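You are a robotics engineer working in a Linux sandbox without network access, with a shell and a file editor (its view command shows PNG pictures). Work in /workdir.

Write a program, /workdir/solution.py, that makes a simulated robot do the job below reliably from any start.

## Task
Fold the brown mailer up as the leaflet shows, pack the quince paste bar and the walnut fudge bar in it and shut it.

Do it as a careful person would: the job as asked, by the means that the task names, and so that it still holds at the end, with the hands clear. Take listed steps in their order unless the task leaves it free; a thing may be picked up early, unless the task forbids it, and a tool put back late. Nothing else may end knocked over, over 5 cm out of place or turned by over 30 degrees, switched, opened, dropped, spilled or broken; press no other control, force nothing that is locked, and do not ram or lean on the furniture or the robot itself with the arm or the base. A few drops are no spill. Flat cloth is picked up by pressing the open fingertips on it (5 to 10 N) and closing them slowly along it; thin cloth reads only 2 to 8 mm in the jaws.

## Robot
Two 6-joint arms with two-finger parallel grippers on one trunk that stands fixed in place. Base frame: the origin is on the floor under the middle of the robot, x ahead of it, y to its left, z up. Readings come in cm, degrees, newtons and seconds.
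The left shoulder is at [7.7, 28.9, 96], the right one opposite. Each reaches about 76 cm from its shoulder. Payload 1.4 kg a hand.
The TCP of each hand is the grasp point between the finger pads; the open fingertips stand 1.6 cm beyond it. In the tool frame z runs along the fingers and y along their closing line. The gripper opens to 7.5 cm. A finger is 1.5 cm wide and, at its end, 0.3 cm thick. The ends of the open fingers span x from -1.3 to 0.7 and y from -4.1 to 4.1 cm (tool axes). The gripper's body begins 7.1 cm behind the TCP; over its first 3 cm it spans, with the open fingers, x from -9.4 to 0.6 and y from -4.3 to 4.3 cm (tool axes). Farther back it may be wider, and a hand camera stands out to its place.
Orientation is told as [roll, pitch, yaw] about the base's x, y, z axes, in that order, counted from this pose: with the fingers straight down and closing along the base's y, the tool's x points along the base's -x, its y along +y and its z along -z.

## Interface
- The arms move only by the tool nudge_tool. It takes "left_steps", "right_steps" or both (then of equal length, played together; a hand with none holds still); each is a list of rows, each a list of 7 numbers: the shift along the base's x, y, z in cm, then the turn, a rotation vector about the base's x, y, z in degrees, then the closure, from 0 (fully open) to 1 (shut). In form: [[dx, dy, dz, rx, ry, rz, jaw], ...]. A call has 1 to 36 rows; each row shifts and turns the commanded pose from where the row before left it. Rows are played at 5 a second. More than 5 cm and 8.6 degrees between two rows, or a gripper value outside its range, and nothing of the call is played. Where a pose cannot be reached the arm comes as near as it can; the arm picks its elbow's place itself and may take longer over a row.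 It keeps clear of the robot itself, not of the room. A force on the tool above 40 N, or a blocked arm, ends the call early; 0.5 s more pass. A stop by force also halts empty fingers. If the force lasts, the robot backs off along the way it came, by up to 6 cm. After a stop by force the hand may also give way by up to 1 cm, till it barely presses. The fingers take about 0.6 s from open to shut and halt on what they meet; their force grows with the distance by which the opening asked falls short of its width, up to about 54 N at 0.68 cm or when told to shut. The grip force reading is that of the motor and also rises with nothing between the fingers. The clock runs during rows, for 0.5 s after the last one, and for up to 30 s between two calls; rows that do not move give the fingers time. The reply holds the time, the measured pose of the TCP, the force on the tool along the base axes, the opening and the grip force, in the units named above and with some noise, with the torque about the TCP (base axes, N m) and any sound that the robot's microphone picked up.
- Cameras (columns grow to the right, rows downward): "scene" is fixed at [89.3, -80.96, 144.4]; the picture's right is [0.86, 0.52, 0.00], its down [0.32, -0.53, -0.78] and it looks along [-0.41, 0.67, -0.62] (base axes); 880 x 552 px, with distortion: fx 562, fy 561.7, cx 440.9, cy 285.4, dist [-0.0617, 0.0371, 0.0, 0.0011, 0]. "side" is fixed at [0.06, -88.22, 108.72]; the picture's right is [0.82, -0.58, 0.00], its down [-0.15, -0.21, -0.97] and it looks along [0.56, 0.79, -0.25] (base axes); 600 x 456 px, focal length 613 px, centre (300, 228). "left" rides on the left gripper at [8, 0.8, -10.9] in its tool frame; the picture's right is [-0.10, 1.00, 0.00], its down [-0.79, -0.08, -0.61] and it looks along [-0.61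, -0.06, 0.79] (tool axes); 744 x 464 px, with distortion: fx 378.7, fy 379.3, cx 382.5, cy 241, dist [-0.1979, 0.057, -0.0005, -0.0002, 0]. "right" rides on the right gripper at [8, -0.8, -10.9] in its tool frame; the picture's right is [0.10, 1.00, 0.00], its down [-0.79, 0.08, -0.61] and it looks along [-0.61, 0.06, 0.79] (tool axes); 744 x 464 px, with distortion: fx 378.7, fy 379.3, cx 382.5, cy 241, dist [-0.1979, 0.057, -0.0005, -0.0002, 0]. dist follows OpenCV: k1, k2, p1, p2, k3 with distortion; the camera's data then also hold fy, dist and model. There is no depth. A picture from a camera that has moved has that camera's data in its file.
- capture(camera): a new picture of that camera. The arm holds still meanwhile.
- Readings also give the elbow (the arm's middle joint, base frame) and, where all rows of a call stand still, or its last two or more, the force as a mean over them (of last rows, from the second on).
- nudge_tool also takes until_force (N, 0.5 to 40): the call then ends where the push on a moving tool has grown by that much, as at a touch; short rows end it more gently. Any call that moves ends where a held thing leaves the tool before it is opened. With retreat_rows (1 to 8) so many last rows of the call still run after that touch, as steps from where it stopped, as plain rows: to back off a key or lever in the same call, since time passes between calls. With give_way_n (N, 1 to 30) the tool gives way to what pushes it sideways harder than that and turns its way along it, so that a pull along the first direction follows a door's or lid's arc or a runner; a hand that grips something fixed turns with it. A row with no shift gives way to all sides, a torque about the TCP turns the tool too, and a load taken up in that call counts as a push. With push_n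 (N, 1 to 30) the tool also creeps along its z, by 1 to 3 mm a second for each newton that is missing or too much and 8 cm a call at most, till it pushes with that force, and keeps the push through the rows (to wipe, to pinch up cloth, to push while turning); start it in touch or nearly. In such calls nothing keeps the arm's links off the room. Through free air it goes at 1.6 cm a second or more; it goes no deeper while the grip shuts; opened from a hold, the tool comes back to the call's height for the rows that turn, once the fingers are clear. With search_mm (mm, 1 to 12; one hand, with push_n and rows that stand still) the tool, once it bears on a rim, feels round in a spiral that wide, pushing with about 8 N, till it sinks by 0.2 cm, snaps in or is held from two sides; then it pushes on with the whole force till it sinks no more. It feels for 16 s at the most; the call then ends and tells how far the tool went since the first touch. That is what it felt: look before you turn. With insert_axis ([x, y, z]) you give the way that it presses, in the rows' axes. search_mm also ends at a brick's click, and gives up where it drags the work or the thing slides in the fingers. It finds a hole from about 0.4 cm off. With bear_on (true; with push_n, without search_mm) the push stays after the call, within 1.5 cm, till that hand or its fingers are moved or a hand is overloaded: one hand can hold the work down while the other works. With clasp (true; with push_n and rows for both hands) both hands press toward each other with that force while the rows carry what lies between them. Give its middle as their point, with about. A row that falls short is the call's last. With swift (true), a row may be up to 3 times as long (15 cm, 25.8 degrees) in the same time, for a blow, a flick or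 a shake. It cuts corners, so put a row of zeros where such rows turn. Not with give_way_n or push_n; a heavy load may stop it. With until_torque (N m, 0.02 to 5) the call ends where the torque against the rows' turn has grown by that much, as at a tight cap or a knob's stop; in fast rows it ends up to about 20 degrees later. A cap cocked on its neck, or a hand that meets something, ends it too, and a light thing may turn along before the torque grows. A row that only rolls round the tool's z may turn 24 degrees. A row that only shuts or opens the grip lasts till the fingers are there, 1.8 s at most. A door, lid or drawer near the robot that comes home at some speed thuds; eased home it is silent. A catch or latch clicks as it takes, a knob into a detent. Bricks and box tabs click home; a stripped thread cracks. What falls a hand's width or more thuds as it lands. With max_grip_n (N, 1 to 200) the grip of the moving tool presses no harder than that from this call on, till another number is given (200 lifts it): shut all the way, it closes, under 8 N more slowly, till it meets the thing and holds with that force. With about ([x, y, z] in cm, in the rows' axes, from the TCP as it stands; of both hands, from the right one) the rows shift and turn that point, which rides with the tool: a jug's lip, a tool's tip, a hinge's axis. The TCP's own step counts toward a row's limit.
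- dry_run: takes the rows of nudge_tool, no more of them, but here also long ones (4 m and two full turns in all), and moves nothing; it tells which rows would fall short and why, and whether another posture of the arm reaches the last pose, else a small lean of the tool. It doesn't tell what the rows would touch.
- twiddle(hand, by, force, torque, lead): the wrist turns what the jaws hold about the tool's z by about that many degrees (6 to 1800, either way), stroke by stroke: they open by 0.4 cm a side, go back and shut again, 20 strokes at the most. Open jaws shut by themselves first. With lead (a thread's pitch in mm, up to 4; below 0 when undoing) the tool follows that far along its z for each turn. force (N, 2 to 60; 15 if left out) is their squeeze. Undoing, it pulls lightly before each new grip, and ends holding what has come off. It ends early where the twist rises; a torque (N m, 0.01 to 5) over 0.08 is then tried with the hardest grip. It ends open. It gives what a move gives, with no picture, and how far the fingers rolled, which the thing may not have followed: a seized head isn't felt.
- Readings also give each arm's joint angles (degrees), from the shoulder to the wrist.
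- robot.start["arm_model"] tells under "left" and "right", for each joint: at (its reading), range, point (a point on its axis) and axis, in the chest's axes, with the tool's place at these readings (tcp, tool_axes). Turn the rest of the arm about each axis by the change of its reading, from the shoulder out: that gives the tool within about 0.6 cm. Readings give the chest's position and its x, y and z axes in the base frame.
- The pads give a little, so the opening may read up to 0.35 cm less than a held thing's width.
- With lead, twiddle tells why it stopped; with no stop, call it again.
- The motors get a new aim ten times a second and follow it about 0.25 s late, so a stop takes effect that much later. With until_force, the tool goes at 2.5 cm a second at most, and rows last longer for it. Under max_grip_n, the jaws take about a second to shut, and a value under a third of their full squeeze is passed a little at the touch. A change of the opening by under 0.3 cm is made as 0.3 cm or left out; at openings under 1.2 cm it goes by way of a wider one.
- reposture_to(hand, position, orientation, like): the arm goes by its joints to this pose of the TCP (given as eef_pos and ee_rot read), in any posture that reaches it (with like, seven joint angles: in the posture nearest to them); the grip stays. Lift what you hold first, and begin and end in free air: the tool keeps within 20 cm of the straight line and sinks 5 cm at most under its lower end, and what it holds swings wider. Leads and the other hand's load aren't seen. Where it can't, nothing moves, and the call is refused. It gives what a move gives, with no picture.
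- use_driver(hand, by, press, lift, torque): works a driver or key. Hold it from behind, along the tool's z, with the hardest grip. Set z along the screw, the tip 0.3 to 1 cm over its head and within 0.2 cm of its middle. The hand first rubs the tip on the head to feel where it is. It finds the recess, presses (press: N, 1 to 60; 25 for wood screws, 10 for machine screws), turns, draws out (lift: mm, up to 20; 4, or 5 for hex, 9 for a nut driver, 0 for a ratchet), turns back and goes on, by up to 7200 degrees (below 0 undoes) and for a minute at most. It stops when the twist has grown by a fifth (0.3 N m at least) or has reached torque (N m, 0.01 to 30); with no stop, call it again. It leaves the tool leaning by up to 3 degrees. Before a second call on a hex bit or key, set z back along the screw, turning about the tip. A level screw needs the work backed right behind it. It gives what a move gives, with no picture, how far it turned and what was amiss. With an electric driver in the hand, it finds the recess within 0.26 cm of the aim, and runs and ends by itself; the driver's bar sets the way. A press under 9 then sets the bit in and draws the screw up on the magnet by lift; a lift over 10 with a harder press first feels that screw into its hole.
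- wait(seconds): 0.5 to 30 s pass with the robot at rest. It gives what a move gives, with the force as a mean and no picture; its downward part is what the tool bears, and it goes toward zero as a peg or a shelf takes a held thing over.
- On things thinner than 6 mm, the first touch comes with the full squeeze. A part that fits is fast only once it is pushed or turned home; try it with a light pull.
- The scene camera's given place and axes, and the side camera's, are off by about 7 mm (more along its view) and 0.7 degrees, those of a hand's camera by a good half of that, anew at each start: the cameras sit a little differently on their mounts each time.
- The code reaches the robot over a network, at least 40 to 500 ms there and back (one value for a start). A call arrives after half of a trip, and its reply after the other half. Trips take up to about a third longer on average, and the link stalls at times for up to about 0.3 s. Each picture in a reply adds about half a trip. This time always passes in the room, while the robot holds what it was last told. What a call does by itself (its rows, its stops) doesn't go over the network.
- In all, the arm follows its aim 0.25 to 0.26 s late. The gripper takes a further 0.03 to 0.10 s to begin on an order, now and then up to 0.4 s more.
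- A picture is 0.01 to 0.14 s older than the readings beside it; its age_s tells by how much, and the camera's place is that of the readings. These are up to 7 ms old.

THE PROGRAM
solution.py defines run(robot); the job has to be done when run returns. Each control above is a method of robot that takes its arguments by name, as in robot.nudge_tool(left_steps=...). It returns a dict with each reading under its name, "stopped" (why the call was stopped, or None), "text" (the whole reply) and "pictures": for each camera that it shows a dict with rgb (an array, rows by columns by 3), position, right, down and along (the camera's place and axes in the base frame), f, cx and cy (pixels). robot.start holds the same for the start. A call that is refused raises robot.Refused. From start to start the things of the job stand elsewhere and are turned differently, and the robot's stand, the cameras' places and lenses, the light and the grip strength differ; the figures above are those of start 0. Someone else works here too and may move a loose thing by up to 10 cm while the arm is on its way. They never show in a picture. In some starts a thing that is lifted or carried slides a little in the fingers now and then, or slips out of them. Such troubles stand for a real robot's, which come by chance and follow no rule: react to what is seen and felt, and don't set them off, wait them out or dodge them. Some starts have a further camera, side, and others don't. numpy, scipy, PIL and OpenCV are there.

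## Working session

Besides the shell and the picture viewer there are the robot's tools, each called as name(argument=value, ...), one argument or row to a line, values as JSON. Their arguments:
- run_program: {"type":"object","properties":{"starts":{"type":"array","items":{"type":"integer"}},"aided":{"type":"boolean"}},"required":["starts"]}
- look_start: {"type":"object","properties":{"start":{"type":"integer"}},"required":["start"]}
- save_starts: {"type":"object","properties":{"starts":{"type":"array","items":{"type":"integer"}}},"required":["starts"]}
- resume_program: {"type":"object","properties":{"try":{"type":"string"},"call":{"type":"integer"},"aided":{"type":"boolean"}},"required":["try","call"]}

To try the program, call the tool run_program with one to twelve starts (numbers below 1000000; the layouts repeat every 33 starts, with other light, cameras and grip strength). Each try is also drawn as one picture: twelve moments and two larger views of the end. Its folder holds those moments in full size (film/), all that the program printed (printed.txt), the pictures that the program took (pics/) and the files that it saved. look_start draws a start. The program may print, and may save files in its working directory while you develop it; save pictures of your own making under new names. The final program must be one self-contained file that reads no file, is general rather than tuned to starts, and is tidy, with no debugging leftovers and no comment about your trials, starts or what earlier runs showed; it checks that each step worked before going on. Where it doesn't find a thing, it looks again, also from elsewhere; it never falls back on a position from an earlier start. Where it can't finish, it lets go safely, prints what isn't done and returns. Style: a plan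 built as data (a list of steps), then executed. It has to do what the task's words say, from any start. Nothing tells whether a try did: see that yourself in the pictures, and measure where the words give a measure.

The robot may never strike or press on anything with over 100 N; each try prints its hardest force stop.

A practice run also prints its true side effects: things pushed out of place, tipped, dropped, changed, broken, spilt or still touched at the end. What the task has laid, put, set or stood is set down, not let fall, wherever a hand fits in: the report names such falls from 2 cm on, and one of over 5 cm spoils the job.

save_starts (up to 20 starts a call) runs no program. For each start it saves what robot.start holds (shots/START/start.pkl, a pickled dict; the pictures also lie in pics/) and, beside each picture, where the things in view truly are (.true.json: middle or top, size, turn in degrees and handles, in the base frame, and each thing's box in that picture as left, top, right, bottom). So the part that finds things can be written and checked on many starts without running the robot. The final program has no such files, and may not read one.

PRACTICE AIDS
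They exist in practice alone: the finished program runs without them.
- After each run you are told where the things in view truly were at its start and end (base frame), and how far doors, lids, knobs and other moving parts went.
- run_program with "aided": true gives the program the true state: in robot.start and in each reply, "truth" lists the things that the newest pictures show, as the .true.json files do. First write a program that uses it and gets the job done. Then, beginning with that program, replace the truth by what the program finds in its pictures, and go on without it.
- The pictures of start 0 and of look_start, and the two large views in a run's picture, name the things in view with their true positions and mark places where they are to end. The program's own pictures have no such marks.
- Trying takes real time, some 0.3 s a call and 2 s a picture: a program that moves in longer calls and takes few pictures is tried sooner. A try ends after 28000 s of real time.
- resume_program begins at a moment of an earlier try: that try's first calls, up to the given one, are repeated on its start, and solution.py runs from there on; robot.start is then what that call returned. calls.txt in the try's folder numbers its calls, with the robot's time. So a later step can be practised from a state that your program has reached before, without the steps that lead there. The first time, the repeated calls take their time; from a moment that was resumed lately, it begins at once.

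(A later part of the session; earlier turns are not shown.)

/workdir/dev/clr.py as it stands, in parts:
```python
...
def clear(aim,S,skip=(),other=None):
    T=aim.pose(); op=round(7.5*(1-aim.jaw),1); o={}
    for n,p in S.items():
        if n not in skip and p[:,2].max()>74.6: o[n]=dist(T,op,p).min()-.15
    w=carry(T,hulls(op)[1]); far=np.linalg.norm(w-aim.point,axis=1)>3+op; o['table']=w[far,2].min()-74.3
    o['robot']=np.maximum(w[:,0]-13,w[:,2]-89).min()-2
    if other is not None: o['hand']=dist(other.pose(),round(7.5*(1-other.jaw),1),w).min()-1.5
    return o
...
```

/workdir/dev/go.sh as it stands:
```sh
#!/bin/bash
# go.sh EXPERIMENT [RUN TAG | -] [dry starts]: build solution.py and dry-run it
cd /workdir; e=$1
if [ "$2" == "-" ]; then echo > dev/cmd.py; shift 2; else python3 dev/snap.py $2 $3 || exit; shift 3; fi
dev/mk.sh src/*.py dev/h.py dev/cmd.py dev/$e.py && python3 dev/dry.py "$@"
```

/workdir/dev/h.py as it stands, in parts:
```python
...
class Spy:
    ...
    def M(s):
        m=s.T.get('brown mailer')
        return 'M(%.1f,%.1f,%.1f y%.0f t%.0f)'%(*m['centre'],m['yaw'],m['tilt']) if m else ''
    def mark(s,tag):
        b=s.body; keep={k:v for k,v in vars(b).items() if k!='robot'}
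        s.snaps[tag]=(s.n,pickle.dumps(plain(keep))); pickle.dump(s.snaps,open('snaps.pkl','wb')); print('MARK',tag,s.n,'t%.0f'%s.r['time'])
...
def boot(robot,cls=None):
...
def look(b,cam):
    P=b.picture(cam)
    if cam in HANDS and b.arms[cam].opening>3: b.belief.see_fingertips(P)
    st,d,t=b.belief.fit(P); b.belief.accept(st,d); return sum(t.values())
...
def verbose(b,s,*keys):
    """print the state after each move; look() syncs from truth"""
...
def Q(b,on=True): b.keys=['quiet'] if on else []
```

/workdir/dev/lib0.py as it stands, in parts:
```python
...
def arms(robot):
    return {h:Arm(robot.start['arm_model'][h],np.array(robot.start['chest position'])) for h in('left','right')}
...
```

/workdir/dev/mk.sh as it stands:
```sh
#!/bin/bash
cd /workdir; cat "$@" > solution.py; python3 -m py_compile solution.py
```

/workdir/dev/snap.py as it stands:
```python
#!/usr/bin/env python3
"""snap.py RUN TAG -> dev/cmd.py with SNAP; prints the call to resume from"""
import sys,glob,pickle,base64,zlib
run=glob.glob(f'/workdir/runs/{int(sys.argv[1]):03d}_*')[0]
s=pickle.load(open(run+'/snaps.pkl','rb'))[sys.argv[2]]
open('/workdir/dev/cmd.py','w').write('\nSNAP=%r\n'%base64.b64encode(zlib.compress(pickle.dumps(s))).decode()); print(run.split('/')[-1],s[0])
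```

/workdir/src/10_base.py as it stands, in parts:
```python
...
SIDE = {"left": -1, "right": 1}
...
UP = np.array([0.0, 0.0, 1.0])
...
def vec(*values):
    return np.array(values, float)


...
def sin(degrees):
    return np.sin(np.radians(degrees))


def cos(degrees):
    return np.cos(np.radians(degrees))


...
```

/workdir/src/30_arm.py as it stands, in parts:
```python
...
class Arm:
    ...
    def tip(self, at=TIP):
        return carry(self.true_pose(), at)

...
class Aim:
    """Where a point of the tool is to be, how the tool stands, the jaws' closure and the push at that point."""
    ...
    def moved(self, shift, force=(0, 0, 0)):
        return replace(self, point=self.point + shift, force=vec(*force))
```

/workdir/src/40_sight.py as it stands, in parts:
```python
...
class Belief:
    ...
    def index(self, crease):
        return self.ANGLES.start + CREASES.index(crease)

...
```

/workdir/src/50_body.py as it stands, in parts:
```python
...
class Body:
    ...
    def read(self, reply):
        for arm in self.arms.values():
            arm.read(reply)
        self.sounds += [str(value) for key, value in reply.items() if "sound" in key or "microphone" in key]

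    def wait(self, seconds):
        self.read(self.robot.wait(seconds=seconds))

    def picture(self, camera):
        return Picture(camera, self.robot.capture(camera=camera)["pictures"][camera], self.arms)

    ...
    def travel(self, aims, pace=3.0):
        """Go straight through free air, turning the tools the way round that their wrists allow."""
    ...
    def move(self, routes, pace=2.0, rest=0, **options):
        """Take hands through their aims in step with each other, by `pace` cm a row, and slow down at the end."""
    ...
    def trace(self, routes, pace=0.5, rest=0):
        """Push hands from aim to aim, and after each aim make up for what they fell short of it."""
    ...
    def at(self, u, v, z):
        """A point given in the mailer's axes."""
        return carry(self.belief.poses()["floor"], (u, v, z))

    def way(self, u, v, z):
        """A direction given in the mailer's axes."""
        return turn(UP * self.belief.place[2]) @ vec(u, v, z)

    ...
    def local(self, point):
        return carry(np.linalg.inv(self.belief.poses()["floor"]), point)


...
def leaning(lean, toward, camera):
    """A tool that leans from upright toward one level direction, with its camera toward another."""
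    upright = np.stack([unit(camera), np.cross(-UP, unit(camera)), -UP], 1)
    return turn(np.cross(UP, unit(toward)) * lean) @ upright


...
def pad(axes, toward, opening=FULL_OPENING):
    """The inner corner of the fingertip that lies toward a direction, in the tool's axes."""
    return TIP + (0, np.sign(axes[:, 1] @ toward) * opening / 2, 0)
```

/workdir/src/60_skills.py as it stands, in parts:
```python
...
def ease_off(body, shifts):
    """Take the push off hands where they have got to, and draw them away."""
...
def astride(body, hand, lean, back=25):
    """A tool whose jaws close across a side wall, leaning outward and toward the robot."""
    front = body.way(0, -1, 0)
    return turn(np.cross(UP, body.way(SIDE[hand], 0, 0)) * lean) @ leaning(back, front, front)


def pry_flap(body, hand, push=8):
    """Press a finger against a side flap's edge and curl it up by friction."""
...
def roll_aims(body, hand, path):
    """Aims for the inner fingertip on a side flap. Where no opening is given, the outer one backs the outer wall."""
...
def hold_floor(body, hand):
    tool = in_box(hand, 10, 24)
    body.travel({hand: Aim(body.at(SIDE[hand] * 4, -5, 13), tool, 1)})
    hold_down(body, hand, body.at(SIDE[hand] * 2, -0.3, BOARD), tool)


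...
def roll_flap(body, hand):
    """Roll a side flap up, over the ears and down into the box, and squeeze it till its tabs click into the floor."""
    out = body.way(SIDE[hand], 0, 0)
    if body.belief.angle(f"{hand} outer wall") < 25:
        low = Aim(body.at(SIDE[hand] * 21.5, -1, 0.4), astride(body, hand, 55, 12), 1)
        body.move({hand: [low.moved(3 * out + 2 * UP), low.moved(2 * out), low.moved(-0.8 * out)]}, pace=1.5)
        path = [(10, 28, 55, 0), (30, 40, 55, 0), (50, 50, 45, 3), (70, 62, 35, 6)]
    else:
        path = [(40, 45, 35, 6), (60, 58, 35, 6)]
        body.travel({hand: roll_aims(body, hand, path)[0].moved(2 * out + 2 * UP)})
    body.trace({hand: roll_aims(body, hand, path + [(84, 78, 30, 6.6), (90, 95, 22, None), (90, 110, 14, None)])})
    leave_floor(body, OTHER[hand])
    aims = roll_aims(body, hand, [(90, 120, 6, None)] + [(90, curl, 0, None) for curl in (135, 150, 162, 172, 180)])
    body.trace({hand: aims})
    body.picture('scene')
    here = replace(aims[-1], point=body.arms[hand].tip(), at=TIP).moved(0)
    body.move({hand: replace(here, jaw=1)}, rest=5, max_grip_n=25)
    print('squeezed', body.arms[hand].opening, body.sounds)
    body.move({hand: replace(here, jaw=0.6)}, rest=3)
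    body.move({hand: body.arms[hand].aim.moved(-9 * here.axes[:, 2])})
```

View /workdir/view/s.jpg

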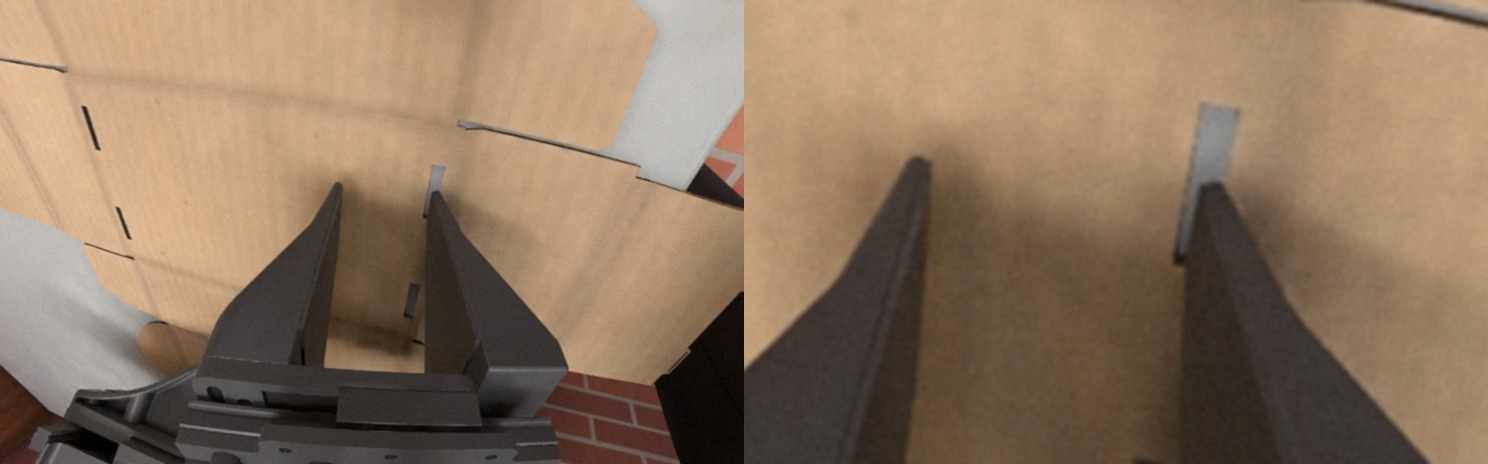

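```bash
cd /workdir; cat >> dev/h.py <<'E'
def tab(s,side='right'):
    o,p,i=[s.T.get('brown mailer %s %s'%(side,k),{'now':0})['now'] for k in('outer wall','wall top','inner wall')]
    return '%.1f %.1f %.1f tab %.2f %.2f'%(o,p,i,9.32+6.1*cos(o)+.68*cos(o+p)+6.17*cos(o+p+i),.15+6.1*sin(o)+.68*sin(o+p)+6.17*sin(o+p+i))
E
cat > dev/e10.py <<'E'

def run(robot):
    s,b=boot(robot); verbose(b,s); hand='right'; Q(b); b.look()
    A=b.arms[hand]; out=b.way(1,0,0)
    def st(t): print(t,'t%.0f'%s.r['time'],b.local(A.tip()).round(2),A.force,tab(s),s.M(),b.sounds)
    for i in range(3): b.wait(30); st('wait')
    top=Aim(b.at(8.8,-2,6.6),leaning(0.01,out,out),1)
    b.travel({hand:top.moved(5*UP)}); b.move({hand:top.moved(.9*UP)},rest=2); st('over')
    for f in (3,8,16,24,32):
        b.move({hand:top.moved(0,-f*UP)},rest=4); st(f)
    b.picture(hand)
    for f in (-4,4,0):
        b.move({hand:top.moved(0,-28*UP+f*out)},rest=4); st(f)
    ease_off(b,{hand:4*UP}); st('end')
E
dev/go.sh e10 40 up
```

```text
040_start22 211
22 dry ok 17 s []
```

resume_program(
  try="040_start22",
  call=211,
  aided=true,
)

```text
start 22: the program crashed; ended at 552 s after 14 calls; force stops 1, the hardest at 40 N; side effects: sweets box right roll is still touched; sweets box right inner is still touched; picture: runs/044_start22/film.png
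truly, at the start (base frame, cm): brown mailer middle [42.1, -17.7, 74.1], turned 6.0 degrees; quince paste bar middle [35.1, 20.1, 74.9], turned -131.0 degrees; brown mailer inside top [42.0, -17.3, 74.3], turned 6.0 degrees; walnut fudge bar middle [43.0, -50.0, 74.8], turned -104.0 degrees; brown mailer left lid wing middle [30.0, -1.5, 74.1], turned to 0.0 degrees (shut 90.0, open 0.0); brown mailer tuck flap middle [39.6, 7.6, 74.1], turned to -0.0 degrees (shut 90.0, open 0.0); brown mailer left back ear middle [29.8, -10.3, 74.1], turned to 0.0 degrees (shut 90.0, open 0.0); brown mailer lid middle [40.4, -0.5, 74.1], turned to -0.0 degrees (shut 90.0, open 0.0); brown mailer back wall middle [41.2, -9.0, 74.1], turned to -0.0 degrees (shut 90.0, open 0.0); brown mailer left outer wall middle [29.7, -18.9, 74.1], turned to -0.0 degrees (shut 90.0, open 0.0); brown mailer left wall top middle [26.4, -19.2, 74.1], turned to -0.0 degrees (shut 90.0, open 0.0); brown mailer left inner wall middle [23.1, -19.6, 74.1], turned to -0.0 degrees (shut 90.0, open 0.0); brown mailer right lid wing middle [50.8, 0.5, 74.1], turned to 0.0 degrees (shut 90.0, open 0.0); brown mailer right back ear middle [52.7, -8.1, 74.1], turned to 0.0 degrees (shut 90.0, open 0.0); brown mailer left front ear middle [31.5, -27.3, 74.1], turned to -0.0 degrees (shut 90.0, open 0.0); brown mailer front wall middle [42.9, -26.3, 74.1], turned to 0.0 degrees (shut 90.0, open 0.0)
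truly, at the end (base frame, cm): brown mailer middle [42.1, -2.0, 79.9], turned -95.0 degrees; quince paste bar middle [33.9, 42.3, 74.9], turned -144.0 degrees; brown mailer inside top [42.4, -2.1, 80.0], turned -95.0 degrees; walnut fudge bar middle [43.0, -50.0, 74.8], turned -104.0 degrees; brown mailer right wall top middle [41.2, -12.9, 79.2], turned to 69.6 degrees (shut 90.0, open 0.0); brown mailer right inner wall middle [41.3, -10.8, 77.2], turned to 108.4 degrees (shut 90.0, open 0.0); brown mailer right front ear middle [38.0, -10.6, 76.7], turned to 89.5 degrees (shut 90.0, open 0.0); brown mailer right outer wall middle [41.3, -11.2, 76.5], turned to 89.8 degrees (shut 90.0, open 0.0); brown mailer right back ear middle [44.7, -11.2, 76.7], turned to 89.5 degrees (shut 90.0, open 0.0); brown mailer front wall middle [36.1, -3.3, 82.2], turned to 85.9 degrees (shut 90.0, open 0.0); brown mailer left inner wall middle [43.4, 14.0, 90.2], turned to -0.8 degrees (shut 90.0, open 0.0); brown mailer right lid wing middle [48.2, -17.8, 82.5], turned to 0.5 degrees (shut 90.0, open 0.0); brown mailer left wall top middle [43.1, 11.0, 88.7], turned to -0.7 degrees (shut 90.0, open 0.0); brown mailer back wall middle [47.8, -4.3, 82.3], turned to 85.8 degrees (shut 90.0, open 0.0); brown mailer left outer wall middle [42.9, 8.1, 87.1], turned to -9.4 degrees (shut 90.0, open 0.0); brown mailer lid middle [48.9, -9.6, 88.9], turned to -9.6 degrees (shut 90.0, open 0.0)
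truly, parts that move: brown mailer left lid wing turns from 90 (shut) to 0 (open) degrees: 0 at the start, -0.1 to 0 on the way, -0.1 at the end; brown mailer tuck flap turns from 90 (shut) to 0 (open) degrees: -0 at the start, -0 to -0 on the way, -0 at the end; brown mailer left back ear turns from 90 (shut) to 0 (open) degrees: 0 at the start, 0 to 0 on the way, 0 at the end; brown mailer lid turns from 90 (shut) to 0 (open) degrees: -0 at the start, -9.6 to -0 on the way, -9.6 at the end; brown mailer back wall turns from 90 (shut) to 0 (open) degrees: -0 at the start, -0 to 85.8 on the way, 85.8 at the end; brown mailer left outer wall turns from 90 (shut) to 0 (open) degrees: -0 at the start, -9.4 to -0 on the way, -9.4 at the end; brown mailer left wall top turns from 90 (shut) to 0 (open) degrees: -0 at the start, -0.7 to -0 on the way, -0.7 at the end; brown mailer left inner wall turns from 90 (shut) to 0 (open) degrees: -0 at the start, -0.8 to -0 on the way, -0.8 at the end
look M(41.3,0.9,74.1 y-89 t0) fwall=86 Lfear=85 Rbear=90 Rfear=90 Rin=109 Rout=90 Rtop=70
wait t471 [ 9.19 -4.96  9.67] [ 1.  -0.5 -0.8] 89.8 69.6 108.9 tab 8.52 0.32 M(41.3,0.9,74.1 y-89 t0) []
wait t501 [ 9.09 -4.88  9.83] [0.9 0.2 0.3] 89.8 69.6 108.9 tab 8.52 0.32 M(41.3,0.9,74.1 y-89 t0) []
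wait t532 [ 9.06 -4.83  9.9 ] [-0.5 -0.4 -0.2] 89.8 69.6 108.9 tab 8.52 0.32 M(41.3,0.9,74.1 y-89 t0) []
over t538 [ 8.93 -1.76  7.4 ] [-0.3 -0.1  0.9] 89.8 69.6 108.9 tab 8.52 0.32 M(41.3,0.9,74.1 y-89 t0) []
3 t540 [ 8.94 -1.94  6.99] [-0.3 -0.5  7. ] 89.8 69.8 108.7 tab 8.52 0.32 M(41.3,0.9,74.1 y-89 t0) []
8 t542 [ 8.91 -1.94  6.97] [-0.6 -0.8 12.8] 89.8 69.9 108.6 tab 8.52 0.32 M(41.3,0.9,74.1 y-89 t0) []
16 t544 [ 8.87 -1.93  6.99] [ 0.3  0.5 21.1] 89.8 70.1 108.3 tab 8.51 0.32 M(41.3,0.9,74.1 y-89 t0) []
24 t546 [ 8.97 -2.08  6.93] [-1.2 -0.8 27.4] 89.8 70.3 108.0 tab 8.50 0.31 M(41.3,0.9,74.1 y-89 t0) []
32 t548 [ 9.04 -2.22  6.54] [ 0.5  0.1 32.9] 89.7 70.4 107.8 tab 8.49 0.32 M(41.3,0.9,74.1 y-89 t0) []
-4 t550 [ 8.91 -2.31  6.62] [-0.5 -2.8 30.7] 89.8 70.4 107.8 tab 8.49 0.31 M(41.3,0.9,74.1 y-89 t0) []
  EXTRA 225 {'stopped in row 5 (right hand)': 'the force on the tool passed its limit at 40 N (the readings are from after the stop); the commanded pose is now the measured one'} stopped in row 5 (right hand): the force on the tool passed its limit at 40 N (the readings are from after the stop); the commanded pose is now the measured one
Traceback (most recent call last):
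  File "solution.py", line 1129, in run
    b.move({hand:top.moved(0,-28*UP+f*out)},rest=4); st(f)
    ~~~~~~^^^^^^^^^^^^^^^^^^^^^^^^^^^^^^^^^^^^^^^^^
  File "solution.py", line 1097, in mv
    move(routes,*a,**k); o=[]; W=want.pop(0) if want else None
    ~~~~^^^^^^^^^^^^^^^
  File "solution.py", line 602, in move
    self.play(arms, commands + commands[-1:] * rest, **options)
    ~~~~~~~~~^^^^^^^^^^^^^^^^^^^^^^^^^^^^^^^^^^^^^^^^^^^^^^^^^^
  File "solution.py", line 628, in play
    raise Trouble(f"the move was cut short ({fault})")
<run_path>.Trouble: the move was cut short (stopped in row 5 (right hand): the force on the tool passed its limit at 40 N (the readings are from after the stop); the commanded pose is now the measured one)
```

```bash
cd /workdir
cat > dev/e10.py <<'E'

def run(robot):
    s,b=boot(robot); verbose(b,s); hand='left'; Q(b); b.look()
    A=b.arms[hand]; out=b.way(-1,0,0)
    hold_floor(b,'right')
    tool=astride(b,hand,15,0); at=pad(tool,out,3.4)
    def aim(u,v,z=.05,f=(0,0,0)): return Aim(b.at(-u,v,z),tool,1-3.4/7.5,vec(*f),at)
    b.travel({hand:aim(24,0,5)})
    for v in (0,3,0,-3,-.3,3):
        b.move({hand:[aim(23,v,.6),aim(23,v,0,-2*UP)]},pace=.7,rest=1)
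        b.move({hand:aim(22,v,0,-2*UP-6*out)},pace=.3,rest=3)
        print(v,b.local(A.tip(at)).round(2),A.force,tab(s,'left'),s.M())
        if v==0: b.picture(hand)
        b.move({hand:aim(23,v,.3)},pace=.7)
E
dev/go.sh e10 40 up
```

```text
040_start22 211
22 dry ok 27 s []
```

resume_program(
  try="040_start22",
  call=211,
  aided=true,
)

```text
start 22: the program ran to its end; ended at 483 s after 25 calls; force stops 0; side effects: sweets box is still touched; picture: runs/045_start22/film.png
truly, at the start (base frame, cm): brown mailer middle [42.1, -17.7, 74.1], turned 6.0 degrees; quince paste bar middle [35.1, 20.1, 74.9], turned -131.0 degrees; brown mailer inside top [42.0, -17.3, 74.3], turned 6.0 degrees; walnut fudge bar middle [43.0, -50.0, 74.8], turned -104.0 degrees; brown mailer left lid wing middle [30.0, -1.5, 74.1], turned to 0.0 degrees (shut 90.0, open 0.0); brown mailer tuck flap middle [39.6, 7.6, 74.1], turned to -0.0 degrees (shut 90.0, open 0.0); brown mailer left back ear middle [29.8, -10.3, 74.1], turned to 0.0 degrees (shut 90.0, open 0.0); brown mailer lid middle [40.4, -0.5, 74.1], turned to -0.0 degrees (shut 90.0, open 0.0); brown mailer back wall middle [41.2, -9.0, 74.1], turned to -0.0 degrees (shut 90.0, open 0.0); brown mailer left outer wall middle [29.7, -18.9, 74.1], turned to -0.0 degrees (shut 90.0, open 0.0); brown mailer left wall top middle [26.4, -19.2, 74.1], turned to -0.0 degrees (shut 90.0, open 0.0); brown mailer left inner wall middle [23.1, -19.6, 74.1], turned to -0.0 degrees (shut 90.0, open 0.0); brown mailer right lid wing middle [50.8, 0.5, 74.1], turned to 0.0 degrees (shut 90.0, open 0.0); brown mailer right back ear middle [52.7, -8.1, 74.1], turned to 0.0 degrees (shut 90.0, open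 0.0); brown mailer left front ear middle [31.5, -27.3, 74.1], turned to -0.0 degrees (shut 90.0, open 0.0); brown mailer front wall middle [42.9, -26.3, 74.1], turned to 0.0 degrees (shut 90.0, open 0.0)
truly, at the end (base frame, cm): brown mailer middle [41.3, 0.9, 74.1], turned -89.0 degrees; quince paste bar middle [33.9, 42.3, 74.9], turned -144.0 degrees; walnut fudge bar middle [43.0, -50.0, 74.8], turned -104.0 degrees; brown mailer left inner wall middle [40.9, 20.0, 74.2], turned to -0.0 degrees (shut 90.0, open 0.0); brown mailer front wall middle [35.5, 0.8, 77.2], turned to 85.9 degrees (shut 90.0, open 0.0); brown mailer right inner wall middle [41.5, -7.7, 77.5], turned to 108.5 degrees (shut 90.0, open 0.0); brown mailer left wall top middle [41.0, 16.7, 74.2], turned to -0.0 degrees (shut 90.0, open 0.0); brown mailer right front ear middle [38.2, -8.2, 77.2], turned to 89.5 degrees (shut 90.0, open 0.0); brown mailer right outer wall middle [41.5, -8.4, 77.2], turned to 89.8 degrees (shut 90.0, open 0.0); brown mailer back wall middle [47.2, 1.0, 77.2], turned to 85.8 degrees (shut 90.0, open 0.0); brown mailer right wall top middle [41.5, -8.1, 80.4], turned to 69.5 degrees (shut 90.0, open 0.0); brown mailer right back ear middle [44.9, -8.0, 77.2], turned to 89.5 degrees (shut 90.0, open 0.0); brown mailer left outer wall middle [41.1, 13.3, 74.2], turned to 0.1 degrees (shut 90.0, open 0.0); brown mailer left front ear middle [37.8, 10.0, 77.2], turned to 85.2 degrees (shut 90.0, open 0.0); brown mailer left back ear middle [44.5, 10.3, 77.2], turned to 81.8 degrees (shut 90.0, open 0.0); brown mailer lid middle [48.6, 1.1, 85.6], turned to -8.6 degrees (shut 90.0, open 0.0)
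truly, parts that move: brown mailer left lid wing turns from 90 (shut) to 0 (open) degrees: 0 at the start, -0.1 to 0 on the way, -0.1 at the end; brown mailer tuck flap turns from 90 (shut) to 0 (open) degrees: -0 at the start, -0 to -0 on the way, -0 at the end; brown mailer left back ear turns from 90 (shut) to 0 (open) degrees: 0 at the start, 0 to 81.8 on the way, 81.8 at the end; brown mailer lid turns from 90 (shut) to 0 (open) degrees: -0 at the start, -8.6 to -0 on the way, -8.6 at the end; brown mailer back wall turns from 90 (shut) to 0 (open) degrees: -0 at the start, -0 to 85.8 on the way, 85.8 at the end; brown mailer left outer wall turns from 90 (shut) to 0 (open) degrees: -0 at the start, -0 to 0.2 on the way, 0.1 at the end; brown mailer left wall top turns from 90 (shut) to 0 (open) degrees: -0 at the start, -0 to -0 on the way, -0 at the end; brown mailer left inner wall turns from 90 (shut) to 0 (open) degrees: -0 at the start, -0 to -0 on the way, -0 at the end
look M(41.3,0.9,74.1 y-89 t0) fwall=86 Lfear=85 Rbear=90 Rfear=90 Rin=109 Rout=90 Rtop=70
0 [-21.94   0.14   0.15] [-0.3  6.7  3.9] 0.0 -0.0 -0.0 tab 22.27 0.15 M(41.3,0.9,74.1 y-89 t0)
3 [-22.25   3.05   0.15] [-1.3  7.6  3.7] 0.0 -0.0 -0.0 tab 22.27 0.15 M(41.3,0.9,74.1 y-89 t0)
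0 [-21.96  -0.2    0.15] [-1.5  7.   4.7] 0.1 -0.0 -0.0 tab 22.27 0.17 M(41.3,0.9,74.1 y-89 t0)
-3 [-22.24  -2.98   0.09] [-1.   8.8  5. ] 0.0 -0.0 -0.0 tab 22.27 0.15 M(41.3,0.9,74.1 y-89 t0)
-0.3 [-21.96  -0.09   0.12] [-0.8  6.2  2.7] 0.0 -0.0 -0.0 tab 22.27 0.15 M(41.3,0.9,74.1 y-89 t0)
3 [-22.22   3.12   0.16] [-1.5  8.5  4.1] 0.0 -0.0 -0.0 tab 22.27 0.15 M(41.3,0.9,74.1 y-89 t0)
```

```bash
cd /workdir
cat > dev/e10.py <<'E'

def run(robot):
    s,b=boot(robot); verbose(b,s); hand='right'; Q(b)
    A=b.arms[hand]
    def st(t): print(t,'w',A.opening,s.r['right_grasp_force'],b.local(A.tip()).round(1),A.force,tab(s),s.M(),b.sounds)
    here=Aim(b.at(8.3,-1,2.0),A.aim.axes,.58)
    b.move({hand:here},rest=3); st('open')
    shut=replace(here.moved(b.way(.6,0,0)),jaw=1)
    b.move({hand: shut}, rest=8, max_grip_n=12); st(12)
    b.move({hand: shut}, rest=8, max_grip_n=12); st(12)
    if A.opening>1.0: b.move({hand: shut}, rest=8, max_grip_n=25); st(25)
    b.move({hand: shut}, rest=8, max_grip_n=6); st(6)
    b.move({hand: shut.moved(-.5*UP,-8*UP)}, rest=8); st('down')
    b.move({hand: shut.moved(-.5*UP,-8*UP)}, rest=8,max_grip_n=10); st('down10')
    b.move({hand: replace(here, jaw=.6)}, rest=3); st('open')
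E
dev/go.sh e10 39 down
```

```text
039_start22 206
22 dry ok 12 s []
```

resume_program(
  try="039_start22",
  call=206,
  aided=true,
)

```text
start 22: the program ran to its end; ended at 450 s after 8 calls; force stops 0; side effects: none; picture: runs/046_start22/film.png
truly, at the start (base frame, cm): brown mailer middle [42.1, -17.7, 74.1], turned 6.0 degrees; quince paste bar middle [35.1, 20.1, 74.9], turned -131.0 degrees; brown mailer inside top [42.0, -17.3, 74.3], turned 6.0 degrees; walnut fudge bar middle [43.0, -50.0, 74.8], turned -104.0 degrees; brown mailer left lid wing middle [30.0, -1.5, 74.1], turned to 0.0 degrees (shut 90.0, open 0.0); brown mailer tuck flap middle [39.6, 7.6, 74.1], turned to -0.0 degrees (shut 90.0, open 0.0); brown mailer left back ear middle [29.8, -10.3, 74.1], turned to 0.0 degrees (shut 90.0, open 0.0); brown mailer lid middle [40.4, -0.5, 74.1], turned to -0.0 degrees (shut 90.0, open 0.0); brown mailer back wall middle [41.2, -9.0, 74.1], turned to -0.0 degrees (shut 90.0, open 0.0); brown mailer left outer wall middle [29.7, -18.9, 74.1], turned to -0.0 degrees (shut 90.0, open 0.0); brown mailer left wall top middle [26.4, -19.2, 74.1], turned to -0.0 degrees (shut 90.0, open 0.0); brown mailer left inner wall middle [23.1, -19.6, 74.1], turned to -0.0 degrees (shut 90.0, open 0.0); brown mailer right lid wing middle [50.8, 0.5, 74.1], turned to 0.0 degrees (shut 90.0, open 0.0); brown mailer right back ear middle [52.7, -8.1, 74.1], turned to 0.0 degrees (shut 90.0, open 0.0); brown mailer left front ear middle [31.5, -27.3, 74.1], turned to -0.0 degrees (shut 90.0, open 0.0); brown mailer front wall middle [42.9, -26.3, 74.1], turned to 0.0 degrees (shut 90.0, open 0.0)
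truly, at the end (base frame, cm): brown mailer middle [41.2, 0.6, 74.1], turned -89.0 degrees; quince paste bar middle [33.9, 42.3, 74.9], turned -144.0 degrees; brown mailer inside top [41.6, 0.6, 74.3], turned -89.0 degrees; walnut fudge bar middle [43.0, -50.0, 74.8], turned -104.0 degrees; brown mailer right front ear middle [38.0, -8.5, 77.2], turned to 89.5 degrees (shut 90.0, open 0.0); brown mailer right outer wall middle [41.3, -8.8, 77.2], turned to 89.6 degrees (shut 90.0, open 0.0); brown mailer right inner wall middle [41.3, -8.1, 77.4], turned to 97.9 degrees (shut 90.0, open 0.0); brown mailer right wall top middle [41.3, -8.5, 80.3], turned to 81.3 degrees (shut 90.0, open 0.0); brown mailer front wall middle [35.4, 0.5, 77.2], turned to 87.6 degrees (shut 90.0, open 0.0); brown mailer back wall middle [47.0, 0.6, 77.2], turned to 87.6 degrees (shut 90.0, open 0.0); brown mailer right lid wing middle [48.3, -9.8, 85.7], turned to 0.5 degrees (shut 90.0, open 0.0); brown mailer left front ear middle [37.8, 9.7, 77.2], turned to 85.2 degrees (shut 90.0, open 0.0); brown mailer left inner wall middle [40.9, 19.7, 74.2], turned to 0.0 degrees (shut 90.0, open 0.0); brown mailer left wall top middle [41.0, 16.3, 74.2], turned to 0.0 degrees (shut 90.0, open 0.0); brown mailer left lid wing middle [48.0, 11.1, 85.7], turned to -0.1 degrees (shut 90.0, open 0.0); brown mailer left outer wall middle [41.0, 13.0, 74.2], turned to 0.0 degrees (shut 90.0, open 0.0)
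truly, parts that move: brown mailer left lid wing turns from 90 (shut) to 0 (open) degrees: 0 at the start, -0.1 to 0 on the way, -0.1 at the end; brown mailer tuck flap turns from 90 (shut) to 0 (open) degrees: -0 at the start, -0 to -0 on the way, -0 at the end; brown mailer left back ear turns from 90 (shut) to 0 (open) degrees: 0 at the start, 0 to 0 on the way, 0 at the end; brown mailer lid turns from 90 (shut) to 0 (open) degrees: -0 at the start, -8.6 to -0 on the way, -8.6 at the end; brown mailer back wall turns from 90 (shut) to 0 (open) degrees: -0 at the start, -0 to 87.6 on the way, 87.6 at the end; brown mailer left outer wall turns from 90 (shut) to 0 (open) degrees: -0 at the start, -0.1 to -0 on the way, 0 at the end; brown mailer left wall top turns from 90 (shut) to 0 (open) degrees: -0 at the start, -0 to -0 on the way, 0 at the end; brown mailer left inner wall turns from 90 (shut) to 0 (open) degrees: -0 at the start, -0 to -0 on the way, 0 at the end
open w 3.13 0.9 [ 8.  -0.8  2.2] [-1.2 -0.9  1.7] 89.0 97.6 57.6 tab 6.07 0.62 M(41.1,0.1,74.1 y-89 t0) []
12 w 2.44 7.4 [ 8.3 -0.6  2.1] [0.7 1.2 0. ] 89.0 94.6 67.4 tab 6.74 0.37 M(41.1,0.2,74.1 y-89 t0) []
12 w 2.32 8.8 [ 8.4 -0.6  2.1] [ 0.4  0.5 -0.8] 89.0 91.2 72.0 tab 6.86 0.37 M(41.1,0.2,74.2 y-89 t0) []
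25 w 0.87 23.8 [ 8.5 -0.5  2.2] [ 1.5 -0.4  0.3] 89.9 71.0 109.1 tab 8.69 0.30 M(41.3,0.7,74.3 y-89 t1) []
6 w 0.93 6.9 [ 8.5 -0.5  2.2] [0.3 0.5 0.4] 89.9 71.1 109.0 tab 8.69 0.30 M(41.3,0.7,74.3 y-89 t1) []
  EXTRA 212 {'heard': 'click, click'} None
down w 0.93 8.1 [ 8.4 -0.4  1.9] [ 0.4  1.  10.8] 89.7 80.9 99.4 tab 8.68 0.19 M(41.3,0.7,74.2 y-89 t0) []
down10 w 0.93 7.8 [ 8.4 -0.4  1.9] [-0.7  0.8 10.8] 89.7 80.9 99.4 tab 8.68 0.19 M(41.3,0.7,74.2 y-89 t0) []
open w 3.02 0.0 [ 8.6 -1.3  1.3] [ 0.2 -0.9 -1.2] 89.6 81.3 97.9 tab 8.56 0.19 M(41.2,0.6,74.1 y-89 t0) []
```

```bash
cd /workdir
python3 - <<'E'
p='src/60_skills.py'; s=open(p).read()
a=s.index('    aims = roll_aims(body, hand, [(90, 120, 6, None)]')
s=s[:a]+'''    body.trace({hand: roll_aims(body, hand, [(90, 120, 6, None)] + [(90, curl, 0, None) for curl in (135, 150, 162)])})
    lock_flap(body, hand)


def lock_flap(body, hand):
    """Squeeze a rolled flap till its tabs stand over the slots, then ease the grip and stroke it down till they click."""
    arm, tool = body.arms[hand], astride(body, hand, 0)
    shut = Aim(body.at(SIDE[hand] * 8.8, -1, 2.1), tool, 1)
    body.sounds.clear()
    for squeeze, grip, push in ((25, 6, 8), (35, 5, 12), (45, 8, 15)):
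        body.move({hand: replace(shut.moved(body.way(-SIDE[hand] * 0.5, 0, 0)), jaw=0.58)}, rest=2)
        body.move({hand: shut}, rest=8, max_grip_n=squeeze)
        if arm.opening < 1.2:
            body.move({hand: shut}, rest=4, max_grip_n=grip)
            body.move({hand: shut.moved(-0.5 * UP, -push * UP)}, rest=6)
        if "click" in "".join(body.sounds):
            break
    here = replace(shut, point=arm.tip())
    body.move({hand: [here, replace(here, jaw=0.5)]}, rest=2)
    body.move({hand: arm.aim.moved(-9 * tool[:, 2])})
'''
open(p,'w').write(s)
p='src/50_body.py'; s=open(p).read()
s=s.replace('''        self.sounds += [str(value) for key, value in reply.items() if "sound" in key or "microphone" in key]''','''        self.sounds.append(reply.get("heard", ""))''')
open(p,'w').write(s)
E
cat > dev/e10.py <<'E'

def run(robot):
    s,b=boot(robot); verbose(b,s); Q(b); b.sounds=[]
    lock_flap(b,'right'); b.look(); print(tab(s)); s.mark('one')
    hand='left'; hold_floor(b,'right')
    b.travel({hand:Aim(b.at(SIDE[hand]*23,0,9),astride(b,hand,15,0),0.55)})
    pry_flap(b,hand); b.look(); s.mark('pried'); Q(b,0)
    roll_flap(b,hand); b.look(); print(tab(s),tab(s,'left')); s.mark('two')
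E
dev/go.sh e10 39 down
```

```text
039_start22 206
22 dry ok 82 s []
```

resume_program(
  try="039_start22",
  call=206,
  aided=true,
)

```text
start 22: the program ran to its end; ended at 534 s after 49 calls; force stops 0; side effects: none; picture: runs/047_start22/film.png
truly, at the start (base frame, cm): brown mailer middle [42.1, -17.7, 74.1], turned 6.0 degrees; quince paste bar middle [35.1, 20.1, 74.9], turned -131.0 degrees; brown mailer inside top [42.0, -17.3, 74.3], turned 6.0 degrees; walnut fudge bar middle [43.0, -50.0, 74.8], turned -104.0 degrees; brown mailer left lid wing middle [30.0, -1.5, 74.1], turned to 0.0 degrees (shut 90.0, open 0.0); brown mailer tuck flap middle [39.6, 7.6, 74.1], turned to -0.0 degrees (shut 90.0, open 0.0); brown mailer left back ear middle [29.8, -10.3, 74.1], turned to 0.0 degrees (shut 90.0, open 0.0); brown mailer lid middle [40.4, -0.5, 74.1], turned to -0.0 degrees (shut 90.0, open 0.0); brown mailer back wall middle [41.2, -9.0, 74.1], turned to -0.0 degrees (shut 90.0, open 0.0); brown mailer left outer wall middle [29.7, -18.9, 74.1], turned to -0.0 degrees (shut 90.0, open 0.0); brown mailer left wall top middle [26.4, -19.2, 74.1], turned to -0.0 degrees (shut 90.0, open 0.0); brown mailer left inner wall middle [23.1, -19.6, 74.1], turned to -0.0 degrees (shut 90.0, open 0.0); brown mailer right lid wing middle [50.8, 0.5, 74.1], turned to 0.0 degrees (shut 90.0, open 0.0); brown mailer right back ear middle [52.7, -8.1, 74.1], turned to 0.0 degrees (shut 90.0, open 0.0); brown mailer left front ear middle [31.5, -27.3, 74.1], turned to -0.0 degrees (shut 90.0, open 0.0); brown mailer front wall middle [42.9, -26.3, 74.1], turned to 0.0 degrees (shut 90.0, open 0.0)
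truly, at the end (base frame, cm): brown mailer middle [41.0, -0.2, 74.1], turned -90.0 degrees; quince paste bar middle [33.9, 42.3, 74.9], turned -144.0 degrees; brown mailer inside top [41.4, -0.2, 74.3], turned -90.0 degrees; walnut fudge bar middle [43.0, -50.0, 74.8], turned -104.0 degrees; brown mailer left wall top middle [41.0, 8.8, 80.3], turned to 80.5 degrees (shut 90.0, open 0.0); brown mailer left front ear middle [37.8, 8.8, 77.1], turned to 89.5 degrees (shut 90.0, open 0.0); brown mailer left inner wall middle [41.0, 8.4, 77.4], turned to 98.7 degrees (shut 90.0, open 0.0); brown mailer left outer wall middle [41.0, 9.2, 77.2], turned to 89.6 degrees (shut 90.0, open 0.0); brown mailer left lid wing middle [47.8, 10.3, 85.7], turned to -1.1 degrees (shut 90.0, open 0.0); brown mailer left back ear middle [44.2, 8.8, 77.1], turned to 89.5 degrees (shut 90.0, open 0.0); brown mailer right wall top middle [41.0, -9.2, 80.3], turned to 81.1 degrees (shut 90.0, open 0.0); brown mailer front wall middle [35.3, -0.2, 77.2], turned to 88.9 degrees (shut 90.0, open 0.0); brown mailer right front ear middle [37.8, -9.2, 77.1], turned to 89.5 degrees (shut 90.0, open 0.0); brown mailer right outer wall middle [41.0, -9.5, 77.2], turned to 89.6 degrees (shut 90.0, open 0.0); brown mailer right lid wing middle [47.7, -10.6, 85.7], turned to 0.5 degrees (shut 90.0, open 0.0); brown mailer right inner wall middle [41.0, -8.8, 77.4], turned to 98.1 degrees (shut 90.0, open 0.0)
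truly, parts that move: brown mailer left lid wing turns from 90 (shut) to 0 (open) degrees: 0 at the start, -6.9 to 0 on the way, -1.1 at the end; brown mailer tuck flap turns from 90 (shut) to 0 (open) degrees: -0 at the start, -0 to -0 on the way, -0 at the end; brown mailer left back ear turns from 90 (shut) to 0 (open) degrees: 0 at the start, 0 to 90 on the way, 89.5 at the end; brown mailer lid turns from 90 (shut) to 0 (open) degrees: -0 at the start, -9.4 to -0 on the way, -9 at the end; brown mailer back wall turns from 90 (shut) to 0 (open) degrees: -0 at the start, -0 to 88.9 on the way, 88.9 at the end; brown mailer left outer wall turns from 90 (shut) to 0 (open) degrees: -0 at the start, -0 to 90.4 on the way, 89.6 at the end; brown mailer left wall top turns from 90 (shut) to 0 (open) degrees: -0 at the start, -1.1 to 98 on the way, 80.5 at the end; brown mailer left inner wall turns from 90 (shut) to 0 (open) degrees: -0 at the start, -0 to 106.3 on the way, 98.7 at the end
  EXTRA 218 {'heard': 'click, click'} None
look M(41.0,0.4,74.1 y-89 t0) bwall=88? fwall=88 Lfear=85 lid=-9 Rfear=90 Rin=98 Rout=90 Rtop=81
89.6 81.1 98.2 tab 8.57 0.19
MARK one 221 t462
look M(41.1,0.4,74.1 y-89 t0) bwall=88 fwall=88 Lbear=82 Lfear=85 Lin=18 Lwing=-7? lid=-9 Rfear=90 Rin=98 Rout=90 Rtop=81
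MARK pried 234 t489
236 l(-19.4 -1.3 4.1)e(0.2 -0.3 0.0)F(-1 2 -2) Lin=26 Lout=10 Ltop=5
237 l(-16.7 -1.0 7.6)e(0.0 0.0 -0.2)F(-1 2 -1) Lin=33 Lwing=-1 Lout=30 Ltop=9
238 l(-13.0 -0.9 9.8)e(-0.1 0.1 -0.0)F(-1 1 -1) Lbear=86 Lin=36 Lout=54
239 l(-8.5 -1.1 10.0)e(0.0 -0.1 0.1)F(-1 1 0) Lbear=89 Lfear=89 Lin=31 Lout=84
240 l(-5.9 -1.1 7.9)e(-0.5 -0.1 -0.4)F(-2 -3 2) Lin=46 Lout=90 Ltop=30
241 l(-4.3 -0.8 7.0)e(0.1 0.2 0.4)F(-3 -1 3) Lin=48 Ltop=44
242 l(-4.5 -0.8 5.5)e(0.1 0.2 0.2)F(-3 -2 3) Lin=50 Ltop=59
244  M(41.0,0.0,74.1 y-89 t0)
245 l(-4.0 -0.8 4.9)e(0.8 0.2 0.4)F(-2 -2 2) Ltop=67 M(41.0,-0.4,74.1 y-89 t0)
246 l(-4.6 -0.8 3.8)e(0.9 0.2 0.3)F(-3 -1 2) Lin=53 Ltop=83 M(41.0,-0.7,74.1 y-89 t0)
247 l(-5.7 -0.7 2.8)e(0.6 0.3 0.1)F(1 -0 2) Ltop=97
248 l(-6.5 -0.7 2.5)e(0.6 0.3 0.3)F(3 1 1) Lin=63 M(40.9,-0.4,74.1 y-90 t0)
249  Lin=56 M(40.8,0.4,74.1 y-90 t0)
250  Lin=106 Ltop=74 M(41.0,-0.3,74.3 y-90 t1)
  EXTRA 252 {'heard': 'click, click'} None
252 l(-8.6 -0.6 2.1)e(0.2 0.4 0.5)F(0 -0 10) Lin=100 Ltop=80
look M(41.0,-0.2,74.1 y-90 t0) bwall=89? fwall=89 Lbear=90 Lfear=90 Lin=99 Lout=90 Ltop=80 lid=-9? Rfear=90 Rin=98 Rout=90 Rtop=81
89.6 81.1 98.1 tab 8.56 0.19 89.6 80.5 98.7 tab 8.56 0.20
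MARK two 255 t534
```

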